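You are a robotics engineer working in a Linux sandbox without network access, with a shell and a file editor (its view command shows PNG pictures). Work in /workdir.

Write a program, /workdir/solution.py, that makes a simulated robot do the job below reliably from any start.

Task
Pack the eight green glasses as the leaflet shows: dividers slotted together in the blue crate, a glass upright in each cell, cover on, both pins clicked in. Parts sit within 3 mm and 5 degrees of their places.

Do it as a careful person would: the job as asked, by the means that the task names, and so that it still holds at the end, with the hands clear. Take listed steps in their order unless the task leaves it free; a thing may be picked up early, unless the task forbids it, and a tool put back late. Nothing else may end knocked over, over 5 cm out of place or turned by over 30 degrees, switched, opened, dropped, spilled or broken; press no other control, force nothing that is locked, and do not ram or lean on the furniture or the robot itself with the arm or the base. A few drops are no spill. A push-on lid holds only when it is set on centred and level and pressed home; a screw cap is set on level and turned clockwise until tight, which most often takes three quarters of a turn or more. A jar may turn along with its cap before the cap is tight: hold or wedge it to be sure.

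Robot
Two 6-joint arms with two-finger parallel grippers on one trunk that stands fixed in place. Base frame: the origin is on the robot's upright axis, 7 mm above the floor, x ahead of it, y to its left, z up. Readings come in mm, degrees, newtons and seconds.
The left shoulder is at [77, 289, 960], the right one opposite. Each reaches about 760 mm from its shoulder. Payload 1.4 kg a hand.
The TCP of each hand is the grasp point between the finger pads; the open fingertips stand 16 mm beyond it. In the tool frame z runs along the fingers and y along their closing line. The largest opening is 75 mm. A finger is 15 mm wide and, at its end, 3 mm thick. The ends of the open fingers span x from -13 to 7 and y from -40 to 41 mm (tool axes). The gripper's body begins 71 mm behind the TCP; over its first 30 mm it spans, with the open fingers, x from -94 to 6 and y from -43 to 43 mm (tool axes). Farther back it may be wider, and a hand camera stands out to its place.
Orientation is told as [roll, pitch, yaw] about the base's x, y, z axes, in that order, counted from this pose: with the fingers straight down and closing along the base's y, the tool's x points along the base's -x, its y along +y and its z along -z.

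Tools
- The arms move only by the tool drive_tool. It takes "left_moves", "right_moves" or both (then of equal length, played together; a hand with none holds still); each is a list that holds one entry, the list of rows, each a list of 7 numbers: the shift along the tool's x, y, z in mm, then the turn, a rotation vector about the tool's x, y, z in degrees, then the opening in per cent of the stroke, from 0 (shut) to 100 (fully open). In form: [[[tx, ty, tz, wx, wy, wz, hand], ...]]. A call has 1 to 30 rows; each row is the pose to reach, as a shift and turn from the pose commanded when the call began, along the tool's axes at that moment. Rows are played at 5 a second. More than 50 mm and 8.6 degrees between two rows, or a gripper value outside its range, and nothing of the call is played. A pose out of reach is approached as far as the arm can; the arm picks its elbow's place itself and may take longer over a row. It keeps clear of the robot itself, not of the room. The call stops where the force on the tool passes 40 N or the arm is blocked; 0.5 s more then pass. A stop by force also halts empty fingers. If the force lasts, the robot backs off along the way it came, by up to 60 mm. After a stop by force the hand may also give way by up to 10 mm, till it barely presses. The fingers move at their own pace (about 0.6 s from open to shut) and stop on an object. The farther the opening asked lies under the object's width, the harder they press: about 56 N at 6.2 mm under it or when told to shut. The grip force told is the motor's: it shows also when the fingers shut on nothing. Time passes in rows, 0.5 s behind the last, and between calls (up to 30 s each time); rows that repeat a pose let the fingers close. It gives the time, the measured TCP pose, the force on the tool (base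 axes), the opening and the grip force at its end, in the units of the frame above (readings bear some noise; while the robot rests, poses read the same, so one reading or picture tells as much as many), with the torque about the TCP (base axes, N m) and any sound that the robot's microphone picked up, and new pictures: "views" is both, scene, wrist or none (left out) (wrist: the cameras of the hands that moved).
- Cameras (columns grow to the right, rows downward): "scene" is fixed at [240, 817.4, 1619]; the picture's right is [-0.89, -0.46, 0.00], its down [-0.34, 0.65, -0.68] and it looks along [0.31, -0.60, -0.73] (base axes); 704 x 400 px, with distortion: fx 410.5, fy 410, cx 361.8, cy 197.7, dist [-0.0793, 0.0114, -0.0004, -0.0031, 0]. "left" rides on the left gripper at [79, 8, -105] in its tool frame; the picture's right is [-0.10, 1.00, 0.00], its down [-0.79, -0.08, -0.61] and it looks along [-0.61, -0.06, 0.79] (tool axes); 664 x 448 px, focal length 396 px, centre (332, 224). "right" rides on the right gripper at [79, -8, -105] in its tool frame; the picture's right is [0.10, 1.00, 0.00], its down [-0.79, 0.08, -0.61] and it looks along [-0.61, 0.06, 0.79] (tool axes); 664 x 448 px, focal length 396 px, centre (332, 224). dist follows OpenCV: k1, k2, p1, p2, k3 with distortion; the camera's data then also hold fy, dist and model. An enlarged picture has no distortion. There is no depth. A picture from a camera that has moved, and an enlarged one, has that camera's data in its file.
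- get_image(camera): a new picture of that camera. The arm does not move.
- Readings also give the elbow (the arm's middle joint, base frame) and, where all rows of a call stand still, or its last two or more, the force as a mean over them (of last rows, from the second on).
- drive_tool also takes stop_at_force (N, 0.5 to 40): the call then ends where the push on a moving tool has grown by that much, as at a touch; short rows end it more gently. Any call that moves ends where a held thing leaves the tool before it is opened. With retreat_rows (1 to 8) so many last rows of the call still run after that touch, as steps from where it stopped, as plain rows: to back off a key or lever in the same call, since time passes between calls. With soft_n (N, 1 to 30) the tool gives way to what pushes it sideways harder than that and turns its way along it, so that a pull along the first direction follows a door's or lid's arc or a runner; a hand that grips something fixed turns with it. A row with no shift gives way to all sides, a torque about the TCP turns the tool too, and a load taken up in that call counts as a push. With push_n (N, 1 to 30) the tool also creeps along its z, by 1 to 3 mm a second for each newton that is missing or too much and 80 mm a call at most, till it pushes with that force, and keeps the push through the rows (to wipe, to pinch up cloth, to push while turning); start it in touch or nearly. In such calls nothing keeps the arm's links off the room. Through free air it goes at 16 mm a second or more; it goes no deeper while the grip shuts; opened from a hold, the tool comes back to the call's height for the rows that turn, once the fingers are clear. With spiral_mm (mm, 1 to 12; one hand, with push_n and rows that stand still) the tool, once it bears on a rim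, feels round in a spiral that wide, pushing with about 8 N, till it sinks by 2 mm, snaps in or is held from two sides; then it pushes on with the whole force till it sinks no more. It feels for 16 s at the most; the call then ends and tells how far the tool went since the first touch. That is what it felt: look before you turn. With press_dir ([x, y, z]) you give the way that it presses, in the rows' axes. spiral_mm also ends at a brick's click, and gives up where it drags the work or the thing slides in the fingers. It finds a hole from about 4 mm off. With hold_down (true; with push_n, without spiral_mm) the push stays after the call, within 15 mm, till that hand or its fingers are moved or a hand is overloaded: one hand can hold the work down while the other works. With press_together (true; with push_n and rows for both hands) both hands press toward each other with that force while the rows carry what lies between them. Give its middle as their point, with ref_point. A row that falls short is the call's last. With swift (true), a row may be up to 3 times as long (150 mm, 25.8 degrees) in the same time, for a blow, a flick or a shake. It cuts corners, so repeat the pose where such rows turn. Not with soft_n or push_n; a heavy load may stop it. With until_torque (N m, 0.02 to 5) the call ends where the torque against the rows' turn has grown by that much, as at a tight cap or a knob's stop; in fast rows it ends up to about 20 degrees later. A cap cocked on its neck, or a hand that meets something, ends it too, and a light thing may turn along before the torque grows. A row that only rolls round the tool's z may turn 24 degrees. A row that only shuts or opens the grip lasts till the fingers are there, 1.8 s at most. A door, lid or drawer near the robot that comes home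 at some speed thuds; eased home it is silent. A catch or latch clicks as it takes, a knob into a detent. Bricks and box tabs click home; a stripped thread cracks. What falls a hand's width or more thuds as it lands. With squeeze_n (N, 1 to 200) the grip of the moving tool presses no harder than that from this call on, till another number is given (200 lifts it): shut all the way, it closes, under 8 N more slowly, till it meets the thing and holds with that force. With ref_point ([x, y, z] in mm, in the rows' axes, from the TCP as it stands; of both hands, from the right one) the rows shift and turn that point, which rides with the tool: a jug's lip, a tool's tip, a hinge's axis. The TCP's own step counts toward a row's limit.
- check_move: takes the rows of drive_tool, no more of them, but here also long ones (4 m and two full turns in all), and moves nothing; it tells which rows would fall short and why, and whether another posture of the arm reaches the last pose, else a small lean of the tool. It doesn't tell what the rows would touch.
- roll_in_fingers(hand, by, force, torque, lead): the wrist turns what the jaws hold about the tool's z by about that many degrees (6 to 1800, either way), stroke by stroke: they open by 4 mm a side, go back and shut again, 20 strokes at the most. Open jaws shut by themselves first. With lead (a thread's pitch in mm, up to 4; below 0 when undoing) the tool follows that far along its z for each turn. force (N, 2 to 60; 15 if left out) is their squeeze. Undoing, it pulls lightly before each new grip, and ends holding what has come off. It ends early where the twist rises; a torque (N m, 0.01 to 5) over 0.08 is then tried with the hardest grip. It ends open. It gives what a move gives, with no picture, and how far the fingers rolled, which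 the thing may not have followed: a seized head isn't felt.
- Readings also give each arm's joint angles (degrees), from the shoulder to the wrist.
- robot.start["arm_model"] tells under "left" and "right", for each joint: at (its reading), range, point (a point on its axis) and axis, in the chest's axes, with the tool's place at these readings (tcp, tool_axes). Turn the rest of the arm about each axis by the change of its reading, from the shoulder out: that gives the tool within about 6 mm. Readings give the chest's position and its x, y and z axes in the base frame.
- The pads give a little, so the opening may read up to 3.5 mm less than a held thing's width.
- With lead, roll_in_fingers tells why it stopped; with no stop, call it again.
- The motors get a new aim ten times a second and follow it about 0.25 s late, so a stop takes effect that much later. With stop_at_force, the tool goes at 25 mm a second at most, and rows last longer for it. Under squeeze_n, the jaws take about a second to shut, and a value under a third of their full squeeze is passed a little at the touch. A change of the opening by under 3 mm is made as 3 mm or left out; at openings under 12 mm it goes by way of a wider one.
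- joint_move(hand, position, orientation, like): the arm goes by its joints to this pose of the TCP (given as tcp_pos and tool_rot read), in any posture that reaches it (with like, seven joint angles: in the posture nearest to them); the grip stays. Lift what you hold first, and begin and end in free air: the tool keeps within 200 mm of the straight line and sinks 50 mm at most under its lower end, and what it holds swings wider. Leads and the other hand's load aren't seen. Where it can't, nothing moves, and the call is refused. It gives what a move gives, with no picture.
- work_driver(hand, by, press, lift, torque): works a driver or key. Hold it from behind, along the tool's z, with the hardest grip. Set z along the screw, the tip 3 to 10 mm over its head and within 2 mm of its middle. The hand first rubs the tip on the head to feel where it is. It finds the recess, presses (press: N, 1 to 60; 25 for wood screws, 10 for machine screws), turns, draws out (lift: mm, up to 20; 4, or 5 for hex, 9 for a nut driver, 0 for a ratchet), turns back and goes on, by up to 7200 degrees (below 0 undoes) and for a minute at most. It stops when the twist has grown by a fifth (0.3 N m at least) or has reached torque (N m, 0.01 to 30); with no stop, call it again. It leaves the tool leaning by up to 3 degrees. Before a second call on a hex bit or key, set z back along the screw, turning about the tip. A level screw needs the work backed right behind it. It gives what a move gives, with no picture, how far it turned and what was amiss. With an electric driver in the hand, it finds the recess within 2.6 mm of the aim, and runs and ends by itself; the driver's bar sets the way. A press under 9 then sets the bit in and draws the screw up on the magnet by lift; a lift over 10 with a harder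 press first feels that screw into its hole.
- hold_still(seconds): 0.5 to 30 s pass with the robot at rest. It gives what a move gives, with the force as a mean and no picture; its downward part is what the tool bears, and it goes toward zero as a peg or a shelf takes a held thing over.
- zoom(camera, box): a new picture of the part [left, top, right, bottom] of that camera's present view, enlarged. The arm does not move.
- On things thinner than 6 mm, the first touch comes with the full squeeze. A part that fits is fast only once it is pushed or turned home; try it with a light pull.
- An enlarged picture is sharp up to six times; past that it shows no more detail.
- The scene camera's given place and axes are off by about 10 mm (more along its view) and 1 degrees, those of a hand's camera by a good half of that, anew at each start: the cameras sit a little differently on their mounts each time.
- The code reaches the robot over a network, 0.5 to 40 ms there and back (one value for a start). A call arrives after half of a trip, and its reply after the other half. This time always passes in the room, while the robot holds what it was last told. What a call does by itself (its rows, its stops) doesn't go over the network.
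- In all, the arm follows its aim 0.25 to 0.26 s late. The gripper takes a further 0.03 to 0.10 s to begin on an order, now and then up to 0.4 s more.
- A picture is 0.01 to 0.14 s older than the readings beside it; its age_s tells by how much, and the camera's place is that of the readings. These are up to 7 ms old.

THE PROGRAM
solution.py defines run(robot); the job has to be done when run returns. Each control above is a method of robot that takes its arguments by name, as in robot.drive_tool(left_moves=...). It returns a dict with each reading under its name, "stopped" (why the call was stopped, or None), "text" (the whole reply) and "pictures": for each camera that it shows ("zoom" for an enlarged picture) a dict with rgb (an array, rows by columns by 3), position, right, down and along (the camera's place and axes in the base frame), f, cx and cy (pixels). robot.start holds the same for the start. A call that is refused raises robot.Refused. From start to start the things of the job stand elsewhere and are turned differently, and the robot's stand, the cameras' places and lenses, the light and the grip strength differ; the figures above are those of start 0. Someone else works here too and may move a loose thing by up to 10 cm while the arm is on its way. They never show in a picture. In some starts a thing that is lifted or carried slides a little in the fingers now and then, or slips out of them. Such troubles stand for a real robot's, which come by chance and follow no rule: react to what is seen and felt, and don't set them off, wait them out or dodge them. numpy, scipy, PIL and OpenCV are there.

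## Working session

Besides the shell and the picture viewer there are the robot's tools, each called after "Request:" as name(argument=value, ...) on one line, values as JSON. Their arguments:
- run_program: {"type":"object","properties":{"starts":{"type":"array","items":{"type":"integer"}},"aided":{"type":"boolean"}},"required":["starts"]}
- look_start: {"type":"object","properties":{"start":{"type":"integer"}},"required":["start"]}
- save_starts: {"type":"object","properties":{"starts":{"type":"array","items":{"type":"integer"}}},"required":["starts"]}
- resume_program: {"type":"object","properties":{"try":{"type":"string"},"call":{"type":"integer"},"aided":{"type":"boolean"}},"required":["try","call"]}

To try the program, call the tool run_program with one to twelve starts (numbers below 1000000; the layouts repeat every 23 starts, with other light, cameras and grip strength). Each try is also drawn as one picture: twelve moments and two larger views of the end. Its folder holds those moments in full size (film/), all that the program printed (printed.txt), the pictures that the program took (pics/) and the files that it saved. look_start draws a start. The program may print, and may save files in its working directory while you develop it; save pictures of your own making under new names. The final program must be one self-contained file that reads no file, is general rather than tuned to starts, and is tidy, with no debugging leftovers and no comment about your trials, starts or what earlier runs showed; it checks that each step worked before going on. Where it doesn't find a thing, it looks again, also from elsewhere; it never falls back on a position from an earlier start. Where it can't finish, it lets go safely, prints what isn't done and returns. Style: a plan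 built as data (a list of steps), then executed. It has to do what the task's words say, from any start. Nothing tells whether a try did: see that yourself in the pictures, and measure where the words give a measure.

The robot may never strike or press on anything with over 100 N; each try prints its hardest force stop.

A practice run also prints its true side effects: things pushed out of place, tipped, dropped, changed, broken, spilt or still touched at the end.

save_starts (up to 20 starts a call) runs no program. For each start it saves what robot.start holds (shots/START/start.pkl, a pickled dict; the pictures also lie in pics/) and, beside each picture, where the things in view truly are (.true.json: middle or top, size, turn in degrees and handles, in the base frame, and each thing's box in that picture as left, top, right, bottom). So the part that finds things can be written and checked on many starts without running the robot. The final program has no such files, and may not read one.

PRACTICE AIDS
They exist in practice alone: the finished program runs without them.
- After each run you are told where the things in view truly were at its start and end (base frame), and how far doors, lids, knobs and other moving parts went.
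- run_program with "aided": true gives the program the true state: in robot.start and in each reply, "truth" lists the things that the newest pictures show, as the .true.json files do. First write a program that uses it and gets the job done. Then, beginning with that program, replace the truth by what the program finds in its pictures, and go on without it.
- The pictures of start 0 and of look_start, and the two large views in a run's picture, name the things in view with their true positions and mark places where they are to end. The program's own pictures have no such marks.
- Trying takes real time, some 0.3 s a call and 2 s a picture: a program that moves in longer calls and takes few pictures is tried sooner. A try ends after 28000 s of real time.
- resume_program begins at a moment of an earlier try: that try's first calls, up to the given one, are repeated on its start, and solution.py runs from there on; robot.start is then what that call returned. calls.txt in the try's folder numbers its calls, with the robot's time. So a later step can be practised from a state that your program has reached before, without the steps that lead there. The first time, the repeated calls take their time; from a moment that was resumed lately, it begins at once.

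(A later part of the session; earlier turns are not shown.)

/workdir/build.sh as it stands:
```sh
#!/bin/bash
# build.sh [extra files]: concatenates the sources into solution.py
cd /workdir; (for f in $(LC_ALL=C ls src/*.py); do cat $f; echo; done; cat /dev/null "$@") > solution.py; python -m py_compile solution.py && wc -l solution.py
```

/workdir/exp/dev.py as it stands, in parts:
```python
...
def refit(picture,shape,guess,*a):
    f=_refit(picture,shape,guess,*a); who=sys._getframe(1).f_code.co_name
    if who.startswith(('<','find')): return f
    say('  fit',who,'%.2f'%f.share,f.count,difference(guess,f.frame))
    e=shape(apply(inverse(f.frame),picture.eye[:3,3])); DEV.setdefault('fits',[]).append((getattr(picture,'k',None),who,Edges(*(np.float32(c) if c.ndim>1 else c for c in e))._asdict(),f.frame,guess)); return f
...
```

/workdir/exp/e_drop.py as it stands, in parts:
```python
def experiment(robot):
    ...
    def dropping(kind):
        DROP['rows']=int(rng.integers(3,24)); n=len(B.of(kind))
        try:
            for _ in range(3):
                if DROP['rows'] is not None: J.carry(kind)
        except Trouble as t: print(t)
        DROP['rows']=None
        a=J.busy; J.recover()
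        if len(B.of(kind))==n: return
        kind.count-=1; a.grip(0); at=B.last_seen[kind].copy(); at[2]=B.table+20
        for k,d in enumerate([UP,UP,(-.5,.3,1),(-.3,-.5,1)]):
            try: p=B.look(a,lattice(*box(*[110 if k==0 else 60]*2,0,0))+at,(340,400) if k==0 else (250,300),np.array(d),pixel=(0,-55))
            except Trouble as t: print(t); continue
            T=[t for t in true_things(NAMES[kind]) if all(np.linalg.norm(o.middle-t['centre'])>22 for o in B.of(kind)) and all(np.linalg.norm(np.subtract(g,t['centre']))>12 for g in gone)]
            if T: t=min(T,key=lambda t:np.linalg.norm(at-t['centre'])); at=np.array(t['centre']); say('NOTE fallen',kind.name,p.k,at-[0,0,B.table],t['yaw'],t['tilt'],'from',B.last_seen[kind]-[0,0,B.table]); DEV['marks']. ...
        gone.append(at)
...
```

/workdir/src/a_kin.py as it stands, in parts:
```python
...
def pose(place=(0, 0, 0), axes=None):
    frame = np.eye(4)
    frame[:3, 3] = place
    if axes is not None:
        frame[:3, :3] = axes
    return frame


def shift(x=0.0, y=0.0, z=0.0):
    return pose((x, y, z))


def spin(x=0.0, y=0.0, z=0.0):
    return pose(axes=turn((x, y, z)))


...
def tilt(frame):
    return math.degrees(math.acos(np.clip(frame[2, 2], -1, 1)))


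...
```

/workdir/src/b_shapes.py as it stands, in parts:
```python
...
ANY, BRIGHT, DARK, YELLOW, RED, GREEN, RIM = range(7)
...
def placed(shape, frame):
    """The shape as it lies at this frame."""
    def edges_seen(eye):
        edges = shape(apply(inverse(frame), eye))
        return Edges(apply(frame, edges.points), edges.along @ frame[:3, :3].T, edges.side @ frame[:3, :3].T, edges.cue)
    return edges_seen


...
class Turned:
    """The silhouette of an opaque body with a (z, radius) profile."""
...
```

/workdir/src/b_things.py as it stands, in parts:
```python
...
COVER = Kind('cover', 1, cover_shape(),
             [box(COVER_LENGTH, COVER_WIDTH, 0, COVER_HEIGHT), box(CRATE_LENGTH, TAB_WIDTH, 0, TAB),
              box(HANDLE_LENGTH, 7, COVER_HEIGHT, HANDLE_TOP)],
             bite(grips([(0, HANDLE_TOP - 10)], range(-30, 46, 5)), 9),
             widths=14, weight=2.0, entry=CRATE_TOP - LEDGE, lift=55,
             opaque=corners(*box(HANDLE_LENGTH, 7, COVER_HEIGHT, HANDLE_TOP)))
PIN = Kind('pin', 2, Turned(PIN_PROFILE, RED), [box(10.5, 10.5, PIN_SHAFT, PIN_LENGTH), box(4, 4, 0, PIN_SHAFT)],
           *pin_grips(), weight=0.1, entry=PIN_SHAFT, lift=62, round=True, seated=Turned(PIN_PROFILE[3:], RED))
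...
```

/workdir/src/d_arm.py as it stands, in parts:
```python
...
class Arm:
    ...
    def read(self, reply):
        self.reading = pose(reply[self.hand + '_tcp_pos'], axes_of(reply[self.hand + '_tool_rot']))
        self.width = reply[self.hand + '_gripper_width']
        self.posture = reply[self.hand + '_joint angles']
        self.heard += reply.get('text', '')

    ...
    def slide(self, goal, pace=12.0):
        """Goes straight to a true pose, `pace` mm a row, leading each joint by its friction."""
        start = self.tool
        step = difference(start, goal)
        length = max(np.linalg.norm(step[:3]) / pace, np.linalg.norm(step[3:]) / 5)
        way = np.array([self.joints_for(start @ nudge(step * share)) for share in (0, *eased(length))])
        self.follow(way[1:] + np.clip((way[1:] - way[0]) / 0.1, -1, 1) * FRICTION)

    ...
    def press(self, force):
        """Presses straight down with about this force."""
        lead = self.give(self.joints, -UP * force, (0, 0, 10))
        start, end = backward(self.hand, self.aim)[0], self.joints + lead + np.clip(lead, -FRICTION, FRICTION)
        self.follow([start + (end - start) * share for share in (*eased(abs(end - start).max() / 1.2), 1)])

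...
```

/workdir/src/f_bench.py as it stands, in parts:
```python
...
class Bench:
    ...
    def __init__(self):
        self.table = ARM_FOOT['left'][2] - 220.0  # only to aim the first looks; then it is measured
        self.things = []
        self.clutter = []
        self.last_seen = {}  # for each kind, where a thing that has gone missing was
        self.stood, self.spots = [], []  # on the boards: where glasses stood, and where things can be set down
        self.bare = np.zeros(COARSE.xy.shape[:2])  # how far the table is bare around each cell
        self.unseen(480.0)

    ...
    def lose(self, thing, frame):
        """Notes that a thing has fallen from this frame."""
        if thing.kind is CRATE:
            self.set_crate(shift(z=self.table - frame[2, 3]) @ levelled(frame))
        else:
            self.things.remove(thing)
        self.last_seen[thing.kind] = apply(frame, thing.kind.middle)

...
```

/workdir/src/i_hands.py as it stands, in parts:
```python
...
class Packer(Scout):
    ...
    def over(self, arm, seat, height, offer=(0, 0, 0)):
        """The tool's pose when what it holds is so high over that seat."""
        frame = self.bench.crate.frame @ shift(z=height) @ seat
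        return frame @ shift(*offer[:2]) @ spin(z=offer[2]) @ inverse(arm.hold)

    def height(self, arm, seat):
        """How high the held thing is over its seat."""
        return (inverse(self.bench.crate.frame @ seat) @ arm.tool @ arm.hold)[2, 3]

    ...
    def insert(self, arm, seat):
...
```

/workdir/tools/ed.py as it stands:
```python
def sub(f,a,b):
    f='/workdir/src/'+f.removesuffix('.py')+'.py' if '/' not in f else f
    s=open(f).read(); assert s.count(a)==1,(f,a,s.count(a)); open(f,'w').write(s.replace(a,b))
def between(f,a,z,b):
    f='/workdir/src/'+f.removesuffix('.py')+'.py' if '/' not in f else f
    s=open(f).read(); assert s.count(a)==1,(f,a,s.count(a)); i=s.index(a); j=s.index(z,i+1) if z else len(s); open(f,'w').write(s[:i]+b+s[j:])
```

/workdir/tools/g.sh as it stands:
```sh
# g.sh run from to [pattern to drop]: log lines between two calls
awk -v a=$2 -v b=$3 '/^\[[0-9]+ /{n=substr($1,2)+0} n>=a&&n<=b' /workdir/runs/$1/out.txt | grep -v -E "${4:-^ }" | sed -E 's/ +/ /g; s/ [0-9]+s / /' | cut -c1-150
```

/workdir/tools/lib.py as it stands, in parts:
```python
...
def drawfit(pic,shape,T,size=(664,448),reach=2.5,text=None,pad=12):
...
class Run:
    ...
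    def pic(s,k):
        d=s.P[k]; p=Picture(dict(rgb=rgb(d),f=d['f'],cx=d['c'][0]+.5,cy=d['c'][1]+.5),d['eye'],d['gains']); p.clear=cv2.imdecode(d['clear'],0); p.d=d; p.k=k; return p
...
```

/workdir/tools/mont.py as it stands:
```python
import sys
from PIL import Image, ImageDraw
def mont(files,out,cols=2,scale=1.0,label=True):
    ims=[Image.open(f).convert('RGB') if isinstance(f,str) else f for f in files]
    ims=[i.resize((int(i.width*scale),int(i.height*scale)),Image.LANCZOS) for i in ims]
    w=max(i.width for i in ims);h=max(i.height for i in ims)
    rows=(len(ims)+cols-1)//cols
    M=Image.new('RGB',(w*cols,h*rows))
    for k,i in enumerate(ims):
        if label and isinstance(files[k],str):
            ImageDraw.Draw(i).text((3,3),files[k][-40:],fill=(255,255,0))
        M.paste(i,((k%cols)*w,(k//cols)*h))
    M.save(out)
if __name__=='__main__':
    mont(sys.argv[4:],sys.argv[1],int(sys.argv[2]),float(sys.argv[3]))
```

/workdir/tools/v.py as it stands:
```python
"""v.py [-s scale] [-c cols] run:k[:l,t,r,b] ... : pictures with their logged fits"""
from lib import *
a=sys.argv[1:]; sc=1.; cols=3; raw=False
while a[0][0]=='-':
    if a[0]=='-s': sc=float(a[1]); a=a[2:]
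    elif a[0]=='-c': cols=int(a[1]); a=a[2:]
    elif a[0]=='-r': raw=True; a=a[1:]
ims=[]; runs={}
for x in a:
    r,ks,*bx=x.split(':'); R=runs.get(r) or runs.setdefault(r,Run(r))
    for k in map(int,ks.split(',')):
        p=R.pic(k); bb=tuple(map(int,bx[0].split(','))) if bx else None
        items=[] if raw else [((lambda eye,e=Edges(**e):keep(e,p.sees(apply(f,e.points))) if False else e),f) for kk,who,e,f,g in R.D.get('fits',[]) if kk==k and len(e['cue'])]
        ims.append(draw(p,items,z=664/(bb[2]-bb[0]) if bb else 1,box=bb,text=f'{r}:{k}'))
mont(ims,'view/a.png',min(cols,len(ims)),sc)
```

Request:
run_program(starts=[23,25,28,33,38,40,41,42], aided=true)

```text
start 23: the program ran to its end; ended at 420 s after 281 calls; force stops 0; side effects: none; picture: runs/021_start23/film.png
truly, at the start (base frame, mm): blue glass crate middle [490.0, 68.0, 757.0], turned -131.0 degrees; long divider middle [476.0, 429.0, 762.0], turned 8.0 degrees; short divider middle [544.0, 481.0, 762.0], turned 8.0 degrees; short divider middle [396.0, 460.0, 762.0], turned 8.0 degrees; short divider middle [464.0, 512.0, 762.0], turned 8.0 degrees; green dessert glass middle [651.0, -152.0, 775.0], turned 30.0 degrees; green dessert glass middle [649.0, -260.0, 775.0], turned -79.0 degrees; green dessert glass middle [643.0, -326.0, 775.0], turned 13.0 degrees; green dessert glass middle [571.0, -164.0, 775.0], turned -126.0 degrees; green dessert glass middle [571.0, -296.0, 775.0], turned -165.0 degrees; green dessert glass middle [441.0, -192.0, 775.0], turned 98.0 degrees; green dessert glass middle [431.0, -327.0, 775.0], turned 120.0 degrees; green dessert glass middle [492.0, -291.0, 775.0], turned -79.0 degrees; clear crate cover middle [489.0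, 334.0, 775.0], turned 8.0 degrees; red locking pin middle [497.0, -341.0, 752.0], turned 116.0 degrees; red locking pin middle [568.0, -346.0, 752.0], turned 95.0 degrees
truly, at the end (base frame, mm): blue glass crate middle [405.0, 40.0, 757.0], turned 95.0 degrees; long divider middle [406.0, 40.0, 758.0], turned -85.0 degrees; short divider middle [411.0, -24.0, 758.0], turned 5.0 degrees; short divider middle [400.0, 104.0, 758.0], turned 5.0 degrees; short divider middle [405.0, 40.0, 758.0], turned 5.0 degrees; green dessert glass middle [651.0, -152.0, 775.0], turned 30.0 degrees; green dessert glass middle [649.0, -260.0, 775.0], turned -79.0 degrees; green dessert glass middle [643.0, -326.0, 775.0], turned 13.0 degrees; green dessert glass middle [571.0, -164.0, 775.0], turned -126.0 degrees; green dessert glass middle [571.0, -296.0, 775.0], turned -165.0 degrees; green dessert glass middle [385.0, -56.0, 771.0], turned 48.0 degrees; green dessert glass middle [428.0, -224.0, 775.0], turned 132.0 degrees; green dessert glass middle [492.0, -291.0, 775.0], turned -79.0 degrees; clear crate cover middle [489.0, 334.0, 775.0], turned 8.0 degrees; glass board middle [555.0, -278.0, 747.0], turned -79.0 degrees; divider board middle [480.0, 399.0, 744.0], turned -82.0 degrees
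_pickle.PicklingError: Can't pickle <class '<run_path>.Kind'>: import of module '<run_path>' failed

start 25: the program ran to its end; ended at 176 s after 108 calls; force stops 0; side effects: none; picture: runs/021_start25/film.png
truly, at the start (base frame, mm): blue glass crate middle [444.0, 17.0, 768.0], turned 1.0 degrees; long divider middle [444.0, 423.0, 773.0], turned 7.0 degrees; short divider middle [514.0, 473.0, 773.0], turned 7.0 degrees; short divider middle [365.0, 456.0, 773.0], turned 7.0 degrees; short divider middle [435.0, 507.0, 773.0], turned 7.0 degrees; green dessert glass middle [516.0, -111.0, 778.0], turned -133.0 degrees; green dessert glass middle [584.0, -268.0, 786.0], turned -84.0 degrees; green dessert glass middle [629.0, -361.0, 786.0], turned 2.0 degrees; green dessert glass middle [501.0, -216.0, 786.0], turned -134.0 degrees; green dessert glass middle [517.0, -316.0, 786.0], turned 140.0 degrees; green dessert glass middle [343.0, -309.0, 783.0], turned -1.0 degrees; green dessert glass middle [386.0, -186.0, 786.0], turned 122.0 degrees; green dessert glass middle [425.0, -285.0, 786.0], turned -84.0 degrees; clear crate cover middle [455.0, 328.0, 785.0], turned 7.0 degrees; red locking pin middle [441.0, -391.0, 763.0], turned -132.0 degrees; divider board middle [448.0, 393.0, 755.0], turned -83.0 degrees
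truly, at the end (base frame, mm): blue glass crate middle [444.0, 17.0, 768.0], turned 1.0 degrees; long divider middle [477.0, 292.0, 795.0], turned 5.0 degrees; short divider middle [514.0, 473.0, 773.0], turned 7.0 degrees; short divider middle [365.0, 456.0, 773.0], turned 7.0 degrees; short divider middle [435.0, 507.0, 773.0], turned 7.0 degrees; green dessert glass middle [516.0, -111.0, 778.0], turned -133.0 degrees; green dessert glass middle [584.0, -268.0, 786.0], turned -84.0 degrees; green dessert glass middle [629.0, -361.0, 786.0], turned 2.0 degrees; green dessert glass middle [501.0, -216.0, 786.0], turned -134.0 degrees; green dessert glass middle [517.0, -316.0, 786.0], turned 140.0 degrees; green dessert glass middle [343.0, -309.0, 783.0], turned -1.0 degrees; green dessert glass middle [386.0, -186.0, 786.0], turned 122.0 degrees; green dessert glass middle [425.0, -285.0, 786.0], turned -84.0 degrees; clear crate cover middle [455.0, 328.0, 785.0], turned 7.0 degrees; red locking pin middle [441.0, -391.0, 763.0], turned -132.0 degrees; divider board middle [448.0, 393.0, 755.0], turned -83.0 degrees
_pickle.PicklingError: Can't pickle <class '<run_path>.Kind'>: import of module '<run_path>' failed

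start 28: the program ran to its end; ended at 182 s after 110 calls; force stops 0; side effects: none; picture: runs/021_start28/film.png
truly, at the start (base frame, mm): blue glass crate middle [432.0, -42.0, 754.0], turned -179.0 degrees; long divider middle [445.0, 365.0, 759.0], turned -4.0 degrees; short divider middle [523.0, 402.0, 759.0], turned -4.0 degrees; short divider middle [373.0, 411.0, 759.0], turned -4.0 degrees; short divider middle [450.0, 448.0, 759.0], turned -4.0 degrees; green dessert glass middle [511.0, -257.0, 772.0], turned -92.0 degrees; green dessert glass middle [523.0, -323.0, 772.0], turned -93.0 degrees; green dessert glass middle [530.0, -423.0, 772.0], turned -69.0 degrees; green dessert glass middle [521.0, -182.0, 764.0], turned -33.0 degrees; green dessert glass middle [380.0, -335.0, 772.0], turned -144.0 degrees; green dessert glass middle [426.0, -414.0, 772.0], turned -92.0 degrees; green dessert glass middle [329.0, -223.0, 772.0], turned 68.0 degrees; green dessert glass middle [264.0, -331.0, 769.0], turned 174.0 degrees; clear crate cover middle [439.0, 269.0, 771.0], turned -4.0 degrees; red locking pin middle [366.0, -412.0, 761.0], turned -92.0 degrees; red locking pin middle [306.0, -410.0, 761.0], turned -92.0 degrees
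truly, at the end (base frame, mm): blue glass crate middle [432.0, -42.0, 754.0], turned -179.0 degrees; long divider middle [481.0, 92.0, 751.0], turned -1.0 degrees; short divider middle [523.0, 402.0, 759.0], turned -4.0 degrees; short divider middle [373.0, 411.0, 759.0], turned -4.0 degrees; short divider middle [450.0, 448.0, 759.0], turned -4.0 degrees; green dessert glass middle [511.0, -257.0, 772.0], turned -92.0 degrees; green dessert glass middle [523.0, -323.0, 772.0], turned -93.0 degrees; green dessert glass middle [530.0, -423.0, 772.0], turned -69.0 degrees; green dessert glass middle [521.0, -182.0, 764.0], turned -33.0 degrees; green dessert glass middle [380.0, -335.0, 772.0], turned -144.0 degrees; green dessert glass middle [426.0, -414.0, 772.0], turned -92.0 degrees; green dessert glass middle [329.0, -223.0, 772.0], turned 68.0 degrees; green dessert glass middle [264.0, -331.0, 769.0], turned 174.0 degrees; clear crate cover middle [410.0, 277.0, 771.0], turned -4.0 degrees; red locking pin middle [366.0, -412.0, 761.0], turned -92.0 degrees; red locking pin middle [306.0, -410.0, 761.0], turned -92.0 degrees
_pickle.PicklingError: Can't pickle <class '<run_path>.Kind'>: import of module '<run_path>' failed

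start 33: the program ran to its end; ended at 393 s after 284 calls; force stops 0; side effects: none; picture: runs/021_start33/film.png
truly, at the start (base frame, mm): blue glass crate middle [426.0, 1.0, 763.0], turned 93.0 degrees; long divider middle [392.0, 373.0, 768.0], turned 5.0 degrees; short divider middle [462.0, 422.0, 768.0], turned 5.0 degrees; short divider middle [313.0, 408.0, 768.0], turned 5.0 degrees; short divider middle [384.0, 457.0, 768.0], turned 5.0 degrees; green dessert glass middle [598.0, -220.0, 781.0], turned -45.0 degrees; green dessert glass middle [584.0, -298.0, 781.0], turned -82.0 degrees; green dessert glass middle [604.0, -383.0, 781.0], turned 93.0 degrees; green dessert glass middle [494.0, -230.0, 781.0], turned -82.0 degrees; green dessert glass middle [505.0, -309.0, 781.0], turned -82.0 degrees; green dessert glass middle [528.0, -410.0, 781.0], turned 51.0 degrees; green dessert glass middle [425.0, -287.0, 781.0], turned 10.0 degrees; green dessert glass middle [341.0, -315.0, 779.0], turned -136.0 degrees; clear crate cover middle [401.0, 278.0, 781.0], turned 5.0 degrees; red locking pin middle [456.0, -396.0, 770.0], turned -82.0 degrees; divider board middle [395.0, 343.0, 750.0], turned -85.0 degrees
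truly, at the end (base frame, mm): blue glass crate middle [426.0, 1.0, 763.0], turned 93.0 degrees; long divider middle [426.0, 1.0, 764.0], turned -87.0 degrees; short divider middle [430.0, -64.0, 764.0], turned 3.0 degrees; short divider middle [423.0, 64.0, 764.0], turned 2.0 degrees; short divider middle [426.0, 0.0, 764.0], turned 3.0 degrees; green dessert glass middle [598.0, -220.0, 781.0], turned -45.0 degrees; green dessert glass middle [584.0, -298.0, 781.0], turned -82.0 degrees; green dessert glass middle [604.0, -383.0, 781.0], turned 93.0 degrees; green dessert glass middle [450.0, -265.0, 781.0], turned -86.0 degrees; green dessert glass middle [507.0, -309.0, 781.0], turned -82.0 degrees; green dessert glass middle [528.0, -410.0, 781.0], turned 51.0 degrees; green dessert glass middle [395.0, -34.0, 777.0], turned 45.0 degrees; green dessert glass middle [341.0, -315.0, 779.0], turned -136.0 degrees; clear crate cover middle [401.0, 278.0, 781.0], turned 6.0 degrees; red locking pin middle [456.0, -397.0, 770.0], turned -82.0 degrees; red locking pin middle [432.0, -344.0, 758.0], turned -63.0 degrees
_pickle.PicklingError: Can't pickle <class '<run_path>.Kind'>: import of module '<run_path>' failed

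start 38: the program ran to its end; ended at 289 s after 183 calls; force stops 0; side effects: none; picture: runs/021_start38/film.png
truly, at the start (base frame, mm): blue glass crate middle [538.0, -241.0, 760.0], turned 144.0 degrees; long divider middle [614.0, 148.0, 765.0], turned -13.0 degrees; short divider middle [696.0, 172.0, 765.0], turned -13.0 degrees; short divider middle [550.0, 206.0, 765.0], turned -13.0 degrees; short divider middle [633.0, 230.0, 765.0], turned -13.0 degrees; green dessert glass middle [586.0, -461.0, 778.0], turned -103.0 degrees; green dessert glass middle [568.0, -539.0, 778.0], turned -103.0 degrees; green dessert glass middle [409.0, -368.0, 776.0], turned -98.0 degrees; green dessert glass middle [515.0, -431.0, 778.0], turned -157.0 degrees; green dessert glass middle [490.0, -520.0, 778.0], turned -103.0 degrees; green dessert glass middle [472.0, -598.0, 778.0], turned -103.0 degrees; green dessert glass middle [316.0, -545.0, 776.0], turned -78.0 degrees; green dessert glass middle [412.0, -502.0, 778.0], turned -103.0 degrees; clear crate cover middle [592.0, 54.0, 778.0], turned -13.0 degrees; red locking pin middle [560.0, -598.0, 755.0], turned -12.0 degrees; red locking pin middle [310.0, -481.0, 747.0], turned 16.0 degrees
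truly, at the end (base frame, mm): blue glass crate middle [504.0, -149.0, 760.0], turned 180.0 degrees; long divider middle [504.0, -149.0, 761.0], turned 0.0 degrees; short divider middle [696.0, 172.0, 765.0], turned -13.0 degrees; short divider middle [550.0, 206.0, 765.0], turned -13.0 degrees; short divider middle [632.0, 230.0, 765.0], turned -12.0 degrees; green dessert glass middle [409.0, -368.0, 776.0], turned -98.0 degrees; green dessert glass middle [472.0, -598.0, 778.0], turned -103.0 degrees; green dessert glass middle [316.0, -545.0, 776.0], turned -78.0 degrees; green dessert glass middle [412.0, -502.0, 778.0], turned -103.0 degrees; clear crate cover middle [592.0, 54.0, 778.0], turned -13.0 degrees; red locking pin middle [310.0, -481.0, 747.0], turned 16.0 degrees; divider board middle [607.0, 119.0, 747.0], turned -103.0 degrees; glass board middle [475.0, -517.0, 750.0], turned -103.0 degrees
_pickle.PicklingError: Can't pickle <class '<run_path>.Kind'>: import of module '<run_path>' failed

start 40: the program ran to its end; ended at 417 s after 282 calls; force stops 0; side effects: none; picture: runs/021_start40/film.png
truly, at the start (base frame, mm): blue glass crate middle [482.0, -47.0, 763.0], turned 129.0 degrees; long divider middle [494.0, 349.0, 768.0], turned 0.0 degrees; short divider middle [569.0, 390.0, 768.0], turned 0.0 degrees; short divider middle [419.0, 391.0, 768.0], turned 0.0 degrees; short divider middle [494.0, 433.0, 768.0], turned 0.0 degrees; green dessert glass middle [620.0, -284.0, 781.0], turned -72.0 degrees; green dessert glass middle [626.0, -352.0, 781.0], turned -83.0 degrees; green dessert glass middle [652.0, -429.0, 781.0], turned -116.0 degrees; green dessert glass middle [537.0, -282.0, 781.0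], turned -83.0 degrees; green dessert glass middle [546.0, -362.0, 781.0], turned -83.0 degrees; green dessert glass middle [556.0, -441.0, 781.0], turned -83.0 degrees; green dessert glass middle [419.0, -301.0, 781.0], turned 89.0 degrees; green dessert glass middle [467.0, -371.0, 781.0], turned -83.0 degrees; clear crate cover middle [493.0, 253.0, 780.0], turned 0.0 degrees; red locking pin middle [501.0, -424.0, 757.0], turned 135.0 degrees; red locking pin middle [402.0, -416.0, 758.0], turned 169.0 degrees
truly, at the end (base frame, mm): blue glass crate middle [441.0, -25.0, 763.0], turned 84.0 degrees; long divider middle [441.0, -25.0, 764.0], turned -96.0 degrees; short divider middle [433.0, -89.0, 764.0], turned -6.0 degrees; short divider middle [448.0, 39.0, 764.0], turned -6.0 degrees; short divider middle [440.0, -25.0, 764.0], turned -6.0 degrees; green dessert glass middle [620.0, -284.0, 781.0], turned -72.0 degrees; green dessert glass middle [626.0, -352.0, 781.0], turned -83.0 degrees; green dessert glass middle [652.0, -429.0, 781.0], turned -116.0 degrees; green dessert glass middle [537.0, -282.0, 781.0], turned -83.0 degrees; green dessert glass middle [546.0, -362.0, 781.0], turned -83.0 degrees; green dessert glass middle [556.0, -441.0, 781.0], turned -83.0 degrees; green dessert glass middle [398.0, -115.0, 777.0], turned 43.0 degrees; green dessert glass middle [414.0, -117.0, 843.0], turned -114.0 degrees; clear crate cover middle [493.0, 253.0, 780.0], turned 0.0 degrees; red locking pin middle [501.0, -424.0, 758.0], turned 135.0 degrees; red locking pin middle [402.0, -416.0, 758.0], turned 169.0 degrees
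_pickle.PicklingError: Can't pickle <class '<run_path>.Kind'>: import of module '<run_path>' failed

start 41: the program ran to its end; ended at 444 s after 300 calls; force stops 0; side effects: none; picture: runs/021_start41/film.png
truly, at the start (base frame, mm): blue glass crate middle [463.0, 153.0, 761.0], turned -1.0 degrees; long divider middle [381.0, 513.0, 766.0], turned 15.0 degrees; short divider middle [442.0, 573.0, 766.0], turned 15.0 degrees; short divider middle [297.0, 534.0, 766.0], turned 15.0 degrees; short divider middle [359.0, 594.0, 766.0], turned 15.0 degrees; green dessert glass middle [624.0, 0.0, 775.0], turned 0.0 degrees; green dessert glass middle [631.0, -138.0, 779.0], turned -78.0 degrees; green dessert glass middle [705.0, -216.0, 776.0], turned 47.0 degrees; green dessert glass middle [524.0, -61.0, 779.0], turned 179.0 degrees; green dessert glass middle [560.0, -139.0, 779.0], turned 123.0 degrees; green dessert glass middle [593.0, -244.0, 779.0], turned 31.0 degrees; green dessert glass middle [390.0, -53.0, 775.0], turned -154.0 degrees; green dessert glass middle [475.0, -172.0, 779.0], turned -78.0 degrees; clear crate cover middle [405.0, 420.0, 778.0], turned 15.0 degrees; red locking pin middle [426.0, -116.0, 756.0], turned 119.0 degrees; red locking pin middle [434.0, -222.0, 756.0], turned -67.0 degrees
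truly, at the end (base frame, mm): blue glass crate middle [429.0, 148.0, 761.0], turned -66.0 degrees; long divider middle [429.0, 148.0, 762.0], turned -66.0 degrees; short divider middle [454.0, 90.0, 762.0], turned 23.0 degrees; short divider middle [429.0, 148.0, 762.0], turned 23.0 degrees; short divider middle [403.0, 207.0, 762.0], turned 24.0 degrees; green dessert glass middle [624.0, 0.0, 775.0], turned 0.0 degrees; green dessert glass middle [631.0, -138.0, 779.0], turned -78.0 degrees; green dessert glass middle [705.0, -216.0, 776.0], turned 47.0 degrees; green dessert glass middle [524.0, -61.0, 779.0], turned 179.0 degrees; green dessert glass middle [560.0, -139.0, 779.0], turned 123.0 degrees; green dessert glass middle [593.0, -244.0, 779.0], turned 31.0 degrees; green dessert glass middle [420.0, 248.0, 775.0], turned -5.0 degrees; green dessert glass middle [478.0, -172.0, 779.0], turned -77.0 degrees; clear crate cover middle [405.0, 420.0, 778.0], turned 15.0 degrees; red locking pin middle [426.0, -116.0, 756.0], turned 119.0 degrees; red locking pin middle [434.0, -222.0, 756.0], turned -67.0 degrees
_pickle.PicklingError: Can't pickle <class '<run_path>.Kind'>: import of module '<run_path>' failed

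start 42: the program ran to its end; ended at 431 s after 285 calls; force stops 0; side effects: none; picture: runs/021_start42/film.png
truly, at the start (base frame, mm): blue glass crate middle [427.0, 33.0, 756.0], turned -177.0 degrees; long divider middle [444.0, 381.0, 761.0], turned 6.0 degrees; short divider middle [514.0, 431.0, 761.0], turned 6.0 degrees; short divider middle [365.0, 415.0, 761.0], turned 6.0 degrees; short divider middle [435.0, 465.0, 761.0], turned 6.0 degrees; green dessert glass middle [575.0, -231.0, 774.0], turned -167.0 degrees; green dessert glass middle [557.0, -156.0, 766.0], turned 12.0 degrees; green dessert glass middle [575.0, -399.0, 774.0], turned 107.0 degrees; green dessert glass middle [478.0, -223.0, 774.0], turned 128.0 degrees; green dessert glass middle [478.0, -316.0, 774.0], turned -87.0 degrees; green dessert glass middle [482.0, -396.0, 774.0], turned -87.0 degrees; green dessert glass middle [332.0, -185.0, 771.0], turned 61.0 degrees; green dessert glass middle [360.0, -312.0, 774.0], turned -81.0 degrees; clear crate cover middle [454.0, 286.0, 774.0], turned 6.0 degrees; red locking pin middle [331.0, -258.0, 751.0], turned -132.0 degrees; red locking pin middle [264.0, -402.0, 743.0], turned -164.0 degrees
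truly, at the end (base frame, mm): blue glass crate middle [419.0, 22.0, 756.0], turned 95.0 degrees; long divider middle [419.0, 22.0, 757.0], turned -85.0 degrees; short divider middle [419.0, 22.0, 757.0], turned 5.0 degrees; short divider middle [414.0, 86.0, 757.0], turned 5.0 degrees; short divider middle [424.0, -42.0, 757.0], turned 5.0 degrees; green dessert glass middle [575.0, -231.0, 774.0], turned -167.0 degrees; green dessert glass middle [557.0, -156.0, 766.0], turned 12.0 degrees; green dessert glass middle [575.0, -399.0, 774.0], turned 107.0 degrees; green dessert glass middle [478.0, -223.0, 774.0], turned 128.0 degrees; green dessert glass middle [478.0, -316.0, 774.0], turned -87.0 degrees; green dessert glass middle [388.0, -17.0, 770.0], turned -96.0 degrees; green dessert glass middle [332.0, -185.0, 771.0], turned 61.0 degrees; green dessert glass middle [393.0, -75.0, 770.0], turned -110.0 degrees; clear crate cover middle [454.0, 286.0, 774.0], turned 6.0 degrees; red locking pin middle [331.0, -258.0, 751.0], turned -132.0 degrees; red locking pin middle [264.0, -402.0, 743.0], turned -164.0 degrees
_pickle.PicklingError: Can't pickle <class '<run_path>.Kind'>: import of module '<run_path>' failed
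```

```bash
cd /workdir && python3 - <<'E'
import sys; sys.path.insert(0,'tools')
from ed import *
sub('f_bench',"        self.last_seen = {}  # for each kind, where a thing that has gone missing was\n","        self.last_seen = None  # where the last thing that went missing was\n")
sub('f_bench',"self.last_seen[thing.kind] =","self.last_seen =")
s=open('exp/e_drop.py').read().replace("B.last_seen[kind]","B.last_seen"); open('exp/e_drop.py','w').write(s)
E
python3 tools/s.py 021 | cut -c1-330; grep -h "see_held" runs/021_start23/out.txt | head -4;  ./build.sh exp/dev.py exp/e_drop.py
```

```text
23:  loc Lcr0> loc Llo5.. Lsh10. Lsh10. Lsh10. Rgl5. Rgl10 <c275p82 NOTE practice drop> <c275p82 the held thing left the tool> <c275p82 the right arm was stopped: the held thing left the tool> <c281p83 NOTE fallen glass 83 [ 428.  -224.    40.4] 132.0 0 from [ 398.1 -130.1  156.1]> <c281p83 _pickle.PicklingError: Can't pickle <c
25:  Llo5 <c101p42 NOTE practice drop> <c101p42 the held thing left the tool> <c101p42 the left arm was stopped: the held thing left the tool> <c108p43 NOTE fallen long divider 43 [477.  292.   48.7] 5.0 90 from [481.7 230.9 124.3]> <c108p43 _pickle.PicklingError: Can't pickle <class '<run_path>.Kind'>: import of module > [176s 
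28:  Llo5 <c103p41 NOTE practice drop> <c103p41 the held thing left the tool> <c103p41 the left arm was stopped: the held thing left the tool> <c110p42 NOTE fallen long divider 42 [481.   92.   16.9] -1.0 0 from [451.9  16.8 125.2]> <c110p42 _pickle.PicklingError: Can't pickle <class '<run_path>.Kind'>: import of module > [182s 
33:  Llo5..... Lsh5.. Lsh10. Lsh15. Rgl10. Rgl15 <c277p78 NOTE practice drop> <c277p78 the held thing left the tool> <c277p78 the right arm was stopped: the held thing left the tool> <c284p79 NOTE fallen glass 79 [ 507.  -309.    40.4] -82.0 0 from [ 518.7 -308.5  121. ]> <c284p79 _pickle.PicklingError: Can't pickle <class '<run
38:  loc Rcr10> loc loc Rcr10> loc Llo40. Lsh25 <c176p58 NOTE practice drop> <c176p58 the held thing left the tool> <c176p58 the left arm was stopped: the held thing left the tool> <c183p59 NOTE fallen short divider 59 [632.  230.   25.6] -12.0 0 from [632.2 228.6  91.2> <c183p59 _pickle.PicklingError: Can't pickle <class '<run_
40:  loc Rcr0> loc Llo5. Lsh10. Lsh10. Lsh15. Rgl5. Rgl5 <c276p79 NOTE practice drop> <c276p79 the held thing left the tool> <c276p79 the right arm was stopped: the held thing left the tool> <c282p80 NOTE fallen glass 80 [ 414.  -117.   103.1] -114.0 0 from [394.4 -54.6 133.5]> <c282p80 _pickle.PicklingError: Can't pickle <class
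41:  loc Lcr0> loc Llo5. Lsh1. Lsh10.. Lsh10. Lgl8. Rgl20 <c294p88 NOTE practice drop> <c294p88 the held thing left the tool> <c294p88 the right arm was stopped: the held thing left the tool> <c300p89 NOTE fallen glass 89 [ 478.  -172.    38.5] -77.0 0 from [ 470.8 -180.   128. ]> <c300p89 _pickle.PicklingError: Can't pickle <cl
42:  loc Lcr0> loc Llo5. Lsh10. Lsh10. Lsh10. Rgl5. Rgl10 <c279p85 NOTE practice drop> <c279p85 the held thing left the tool> <c279p85 the right arm was stopped: the held thing left the tool> <c285p86 NOTE fallen glass 86 [388. -17.  36.] -96.0 0 from [392.5 -39.1 128.9]> <c285p86 _pickle.PicklingError: Can't pickle <class '<run
[99 182s p40]   fit see_held 0.97 59 [ 0.2 -0.1  0.3 -2.6 -0.1  0.1]
[99 182s p40] see_held -> width 8.2 true-est [  1.2   4.1 -20.2] yaw 0.2 tilt 2/1.8
[101 187s p41]   fit see_held 0.85 53 [ 0.   0.2  1.3 -2.2 -0.7 -0.4]
[101 187s p41] see_held -> width 8.2 true-est [ 75.4 -43.5 -28.2] yaw 41.9 tilt 1/0.6
2195 solution.py
```

Request:
run_program(starts=[25,40], aided=true)

```text
start 25: the program ran to its end; ended at 454 s after 304 calls; force stops 0; side effects: none; picture: runs/022_start25/film.png
truly, at the start (base frame, mm): blue glass crate middle [444.0, 17.0, 768.0], turned 1.0 degrees; long divider middle [444.0, 423.0, 773.0], turned 7.0 degrees; short divider middle [514.0, 473.0, 773.0], turned 7.0 degrees; short divider middle [365.0, 456.0, 773.0], turned 7.0 degrees; short divider middle [435.0, 507.0, 773.0], turned 7.0 degrees; green dessert glass middle [516.0, -111.0, 778.0], turned -133.0 degrees; green dessert glass middle [584.0, -268.0, 786.0], turned -84.0 degrees; green dessert glass middle [629.0, -361.0, 786.0], turned 2.0 degrees; green dessert glass middle [501.0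, -216.0, 786.0], turned -134.0 degrees; green dessert glass middle [517.0, -316.0, 786.0], turned 140.0 degrees; green dessert glass middle [343.0, -309.0, 783.0], turned -1.0 degrees; green dessert glass middle [386.0, -186.0, 786.0], turned 122.0 degrees; green dessert glass middle [425.0, -285.0, 786.0], turned -84.0 degrees; clear crate cover middle [455.0, 328.0, 785.0], turned 7.0 degrees; red locking pin middle [441.0, -391.0, 763.0], turned -132.0 degrees; divider board middle [448.0, 393.0, 755.0], turned -83.0 degrees
truly, at the end (base frame, mm): blue glass crate middle [444.0, 17.0, 768.0], turned 1.0 degrees; long divider middle [506.0, 229.0, 794.0], turned 9.0 degrees; short divider middle [446.0, 205.0, 749.0], turned -2.0 degrees; short divider middle [434.0, 200.0, 797.0], turned -37.0 degrees; short divider middle [432.0, 190.0, 746.0], turned 79.0 degrees; green dessert glass middle [516.0, -111.0, 778.0], turned -133.0 degrees; green dessert glass middle [584.0, -268.0, 786.0], turned -84.0 degrees; green dessert glass middle [629.0, -361.0, 786.0], turned 2.0 degrees; green dessert glass middle [501.0, -216.0, 786.0], turned -134.0 degrees; green dessert glass middle [517.0, -316.0, 786.0], turned 140.0 degrees; green dessert glass middle [343.0, -309.0, 783.0], turned -1.0 degrees; green dessert glass middle [421.0, -141.0, 772.0], turned -155.0 degrees; green dessert glass middle [430.0, -285.0, 786.0], turned -82.0 degrees; clear crate cover middle [445.0, 261.0, 786.0], turned 6.0 degrees; red locking pin middle [521.0, -379.0, 763.0], turned 23.0 degrees; red locking pin middle [441.0, -391.0, 763.0], turned -132.0 degrees

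start 40: the program ran to its end; ended at 763 s after 534 calls; force stops 1, the hardest at 40 N; side effects: none; picture: runs/022_start40/film.png
truly, at the start (base frame, mm): blue glass crate middle [482.0, -47.0, 763.0], turned 129.0 degrees; long divider middle [494.0, 349.0, 768.0], turned 0.0 degrees; short divider middle [569.0, 390.0, 768.0], turned 0.0 degrees; short divider middle [419.0, 391.0, 768.0], turned 0.0 degrees; short divider middle [494.0, 433.0, 768.0], turned 0.0 degrees; green dessert glass middle [620.0, -284.0, 781.0], turned -72.0 degrees; green dessert glass middle [626.0, -352.0, 781.0], turned -83.0 degrees; green dessert glass middle [652.0, -429.0, 781.0], turned -116.0 degrees; green dessert glass middle [537.0, -282.0, 781.0], turned -83.0 degrees; green dessert glass middle [546.0, -362.0, 781.0], turned -83.0 degrees; green dessert glass middle [556.0, -441.0, 781.0], turned -83.0 degrees; green dessert glass middle [419.0, -301.0, 781.0], turned 89.0 degrees; green dessert glass middle [467.0, -371.0, 781.0], turned -83.0 degrees; clear crate cover middle [493.0, 253.0, 780.0], turned 0.0 degrees; red locking pin middle [501.0, -424.0, 757.0], turned 135.0 degrees; red locking pin middle [402.0, -416.0, 758.0], turned 169.0 degrees
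truly, at the end (base frame, mm): blue glass crate middle [425.0, -41.0, 763.0], turned 89.0 degrees; long divider middle [425.0, -41.0, 764.0], turned -91.0 degrees; short divider middle [424.0, -105.0, 764.0], turned -1.0 degrees; short divider middle [425.0, -40.0, 764.0], turned -1.0 degrees; short divider middle [426.0, 24.0, 764.0], turned -1.0 degrees; green dessert glass middle [620.0, -284.0, 781.0], turned -72.0 degrees; green dessert glass middle [396.0, 57.0, 777.0], turned -38.0 degrees; green dessert glass middle [770.0, -308.0, 762.0], turned 149.0 degrees; green dessert glass middle [394.0, -136.0, 777.0], turned -45.0 degrees; green dessert glass middle [393.0, -73.0, 777.0], turned 125.0 degrees; green dessert glass middle [461.0, -75.0, 795.0], turned -117.0 degrees; clear crate cover middle [491.0, 253.0, 780.0], turned -1.0 degrees; red locking pin middle [501.0, -424.0, 758.0], turned 135.0 degrees; red locking pin middle [520.0, -605.0, 750.0], turned 149.0 degrees; divider board middle [493.0, 319.0, 750.0], turned -91.0 degrees; packing leaflet middle [835.0, 328.0, 873.0], turned -90.0 degrees
```

```bash
cd /workdir && grep -h "fallen" runs/022*/out.txt | sed -E 's/ +/ /g; s/^.*fallen//' | awk '{k=$1 $NF; if(k!=p) print; p=k}'; grep -h -B2 -A2 "force" runs/022_start40/out.txt | cut -c1-170 | head -12; bash tools/g.sh 021_start33 100 150 'fit see_crate' | head -30
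```

```text
 long divider 45 [516. 301. 49.] 8.0 90 from [483.2 230.6 125.1]
 short divider 53 [436. 300. 71.] -35.0 1 from [436.8 206.8 146. ]
 short divider 61 [432. 190. -0.] 79.0 90 from [407.4 55.3 132.7]
 short divider 69 [446. 205. 3.] -2.0 90 from [446.1 169.6 147.8]
 cover 78 [445. 261. 40.] 6.0 2 from [450. 198.3 187. ]
 glass 86 [ 430. -285. 40.] -82.0 0 from [ 429.1 -235.6 135.4]
 glass 94 [ 421. -141. 26.] -155.0 80 from [390.9 -49.5 130.4]
 pin 102 [ 521. -379. 17.] 23.0 87 from [ 497.5 -397.3 80.7]
 glass 80 [ 420. -113. 76.4] -101.0 0 from [371.5 -34.5 152.2]
 glass 94 [ 550. -362. 40.4] -88.0 0 from [ 551.5 -359.2 135.8]
 glass 111 [ 529. -143. 21.4] -23.0 87 from [ 468.7 -146. 161.9]
 glass 126 [ 620. -284. 40.4] -72.0 0 from [ 605.4 -286.6 167.2]
 pin 134 [ 520. -605. 9.4] 149.0 87 from [ 418.1 -566. 74.4]
 cover 143 [491. 253. 39.4] -1.0 0 from [501.8 216.3 123.4]
[360 515s p103] see_held -> width 45.1 true-est [-0.1  0.3  2. ] yaw 18.0 tilt 1/2.2
[360 515s p103]   fit see_crate 0.82 210 [-0.1 -0.3  0.1  0.1 -0.  -0.1]
[368 527s p103] TEXT drive_tool stopped in row 8 (right hand): the force on the tool passed its limit at 40 N (the readings are from after the stop); the commanded pose i
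[369 528s p103] TEXT joint_move None stops so far: 1, the hardest at 40 N
[370 529s p103] TEXT drive_tool None stops so far: 1, the hardest at 40 N
[107 p40] offer -> False (0, 0, 0) 3.3
[110 p41] fit see_held 0.90 44 [ 0.2 0. 0.1 -0.5 0.4 -0. ]
[110 p41] see_held -> width 2.0 true-est [-0.9 0.5 -2.4] yaw -0.1 tilt 1/0.2
[115 p41] offer -> False (0, 0, 0) 3.1
[118 p42] fit see_held 0.90 44 [ 0.3 0. 0.1 -0.5 0.3 -0. ]
[118 p42] see_held -> width 2.0 true-est [-0.8 -0.7 -1.5] yaw 0.1 tilt 1/0.1
[122 p42] offer -> False (2.5, 0, 0) 41.0
[125 p43] fit see_held 0.90 45 [ 0.4 0. 0.1 -0.5 0.1 0. ]
[125 p43] see_held -> width 2.0 true-est [-2. 1.9 -2. ] yaw -0.1 tilt 1/0.4
[128 p43] offer -> False (-2.5, 0, 0) 42.5
[131 p44] fit see_held 0.90 45 [ 0.4 0. 0.1 -0.5 -0. 0. ]
[131 p44] see_held -> width 2.0 true-est [-0.8 0.5 -2.1] yaw -0.8 tilt 0/0.3
[135 p45] fit see_held 0.88 44 [ 0.4 0. 0.1 -0.5 0. 0. ]
[135 p45] see_held -> width 2.0 true-est [-0.2 -0.6 -1.9] yaw 0.2 tilt 1/0.2
[140 p45] offer -> True (0, 2, 0) 2.4
[146 p46] fit in_seat 0.98 63 [ 0. 1.7 0. -0.1 0. 0.2]
[146 p46] insert -> TRUE [array([-0., 0., 0., 0.]), array([412.4, 91.5, 4. , 0. ])]
[146 p46] CRATE_MOVE call 146 cpu 11 [('long ', 1), ('short', 3), ('cover', 1), ('glass', 8), ('pin', 2), ('pin h', 1)]
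[146 p46] crate_move -> None
[146 p46] CARRY short divider 3 call 146 cpu 11
[148 p47] TAKE left short divider [320. 411.6 770.2] tilt 1 lean 5 cost 1.4 grip 5
[150 p48] fit see_thing 0.80 101 [ 0.1 1.1 -0.9 -0.3 -0. 0.3]
```

```bash
cd /workdir && python3 tools/v.py -r -s 0.62 25:95,96,46 40:112,113,81
```

```text
(no output)
```

View /workdir/view/a.png

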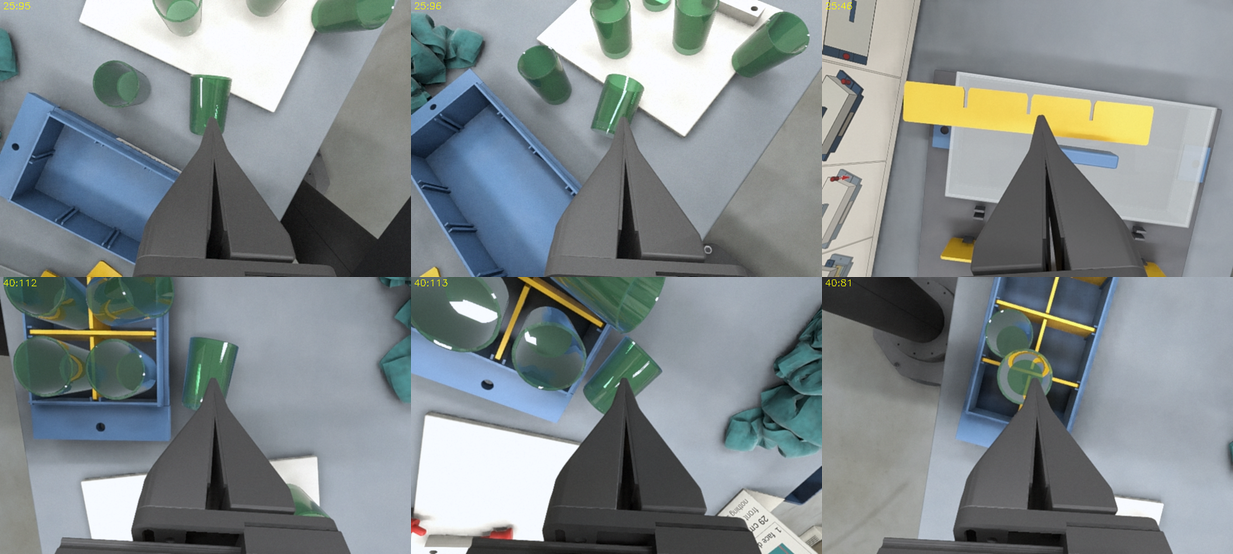

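```bash
cd /workdir && python3 - <<'E'
import sys; sys.path.insert(0,'tools')
from ed import *
between('i_hands',"        arm.slide(self.over(arm, seat, max(kind.entry - 14, -3), offer), 6)","\n    def insert",'''        for height in (kind.entry - 14, 12) if kind.entry > 20 else ():
            arm.slide(self.over(arm, seat, height, offer), 7)
            if self.height(arm, seat) > height + 8:
                return False
        arm.slide(self.over(arm, seat, -3, offer), 7)
        arm.press(4)
        return self.height(arm, seat) < {PIN: 11, COVER: 4.5}.get(kind, 7)
''')
E
cat tools/t_held.py; cat > tools/q.py <<'E'
from lib import *
SIDE=Turned([(0,21.8),(66,24.5)],GREEN)
ims=[]
for run in ('runs/022_start25','runs/022_start40'):
    R=Run(run)
    for name,k,t in R.D['marks']:
        if name=='glass' and t['tilt']>45:
            p=R.pic(k); best=[]
            for way in range(0,360,20):
                g=pose(t['centre'])@spin(z=way)@spin(y=t['tilt'])
                f=refit(p,placed(SIDE,shift(z=-33)),g,9,(6,6,6,10,10,.1)); best.append((f.share,way,f))
            best.sort(key=lambda b:-b[0]); f=best[0][2]; opp=max(b[0] for b in best if b[2].frame[:3,2]@f.frame[:3,2]<0)
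            print(k,'%.2f opp %.2f'%(f.share,opp),f.count,f.frame[:3,3]-t['centre'],'%.0f/%d'%(tilt(f.frame),t['tilt']),np.degrees(np.arctan2(f.frame[1,2],f.frame[0,2])).round(),np.sqrt(np.diag(f.spread)))
            ims.append(drawfit(p,placed(SIDE,shift(z=-33)),f.frame,(300,260)))
mont(ims,'view/a.png',4,1)
E
python3 tools/q.py
```

```text
from lib import *
# held pictures of a batch, with a multi-start fit
rows=[]
for d in sorted(glob.glob('runs/016_*')):
    R=Run(d)
    ks=[(k,f,g) for k,who,e,f,g in R.D['fits'] if who=='see_held']
    last=None;n=0
    for k,f,g in ks:
        P=R.P[k]; kind=[K for K in (LONG,SHORT,GLASS,COVER,PIN) if K.name==P['held']][0]
        if kind.name[:2] not in sys.argv[1]: continue
        n=n+1 if last==k-1 else 0; last=k
        if n>2: continue
        p=R.pic(k); shape=placed(kind.shape,P['hold']); t=time.time()
        a=refit(p,shape,P['tool'],2.5,(1.5,.6,1.5,1.2,2,1.5))
        H=P['hold']
        starts=[H@shift(x,0,z)@inverse(H)@spin(y=r) for x,z,r in [(0,0,0),(4,0,0),(-4,0,0),(8,0,0),(-8,0,0),(0,-4,0),(0,0,4),(0,0,-4)]]
        fs=[refit(p,shape,P['tool'],3,(6,1,5,2.5,6,2.5),P['tool']@s) for s in starts]
        b=max(fs,key=lambda f:f.count)
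        print(d[-7:],k,kind.name[:5],'%.2f %d'%a[1:3],difference(P['tool'],a.frame).round(1),'| %.2f %d'%b[1:3],difference(P['tool'],b.frame).round(1),[f.count for f in fs],np.sqrt(np.diag(b.spread)).round(1),'%.2fs'%(time.time()-t))
94 0.72 opp 0.56 131 [-4.33  2.01 -4.92] 82/80 -65.0 [2.64 0.16 0.4  0.38 1.24 0.1 ]
95 0.81 opp 0.52 125 [ -7.09   1.95 -11.3 ] 73/80 -64.0 [1.87 0.12 0.66 0.34 1.15 0.1 ]
96 0.88 opp 0.79 129 [  0.68  -1.07 -10.69] 81/80 -63.0 [1.72 0.48 0.6  0.44 1.18 0.1 ]
97 0.82 opp 0.64 126 [-0.85  6.53 -9.12] 80/80 -64.0 [1.35 0.78 0.61 0.55 0.9  0.1 ]
111 0.80 opp 0.62 145 [  1.86   5.12 -10.44] 90/87 79.0 [2.24 0.4  0.32 0.3  1.03 0.1 ]
112 0.90 opp 0.62 128 [ 0.09  4.94 -9.57] 90/87 80.0 [1.41 0.09 0.22 0.23 0.81 0.1 ]
113 0.86 opp 0.85 127 [ 2.71  3.67 -5.84] 83/87 82.0 [1.16 0.6  0.46 0.39 0.86 0.1 ]
114 0.87 opp 0.65 122 [ 1.99  9.09 -6.59] 87/87 80.0 [1.42 0.24 1.31 0.3  1.61 0.1 ]
```

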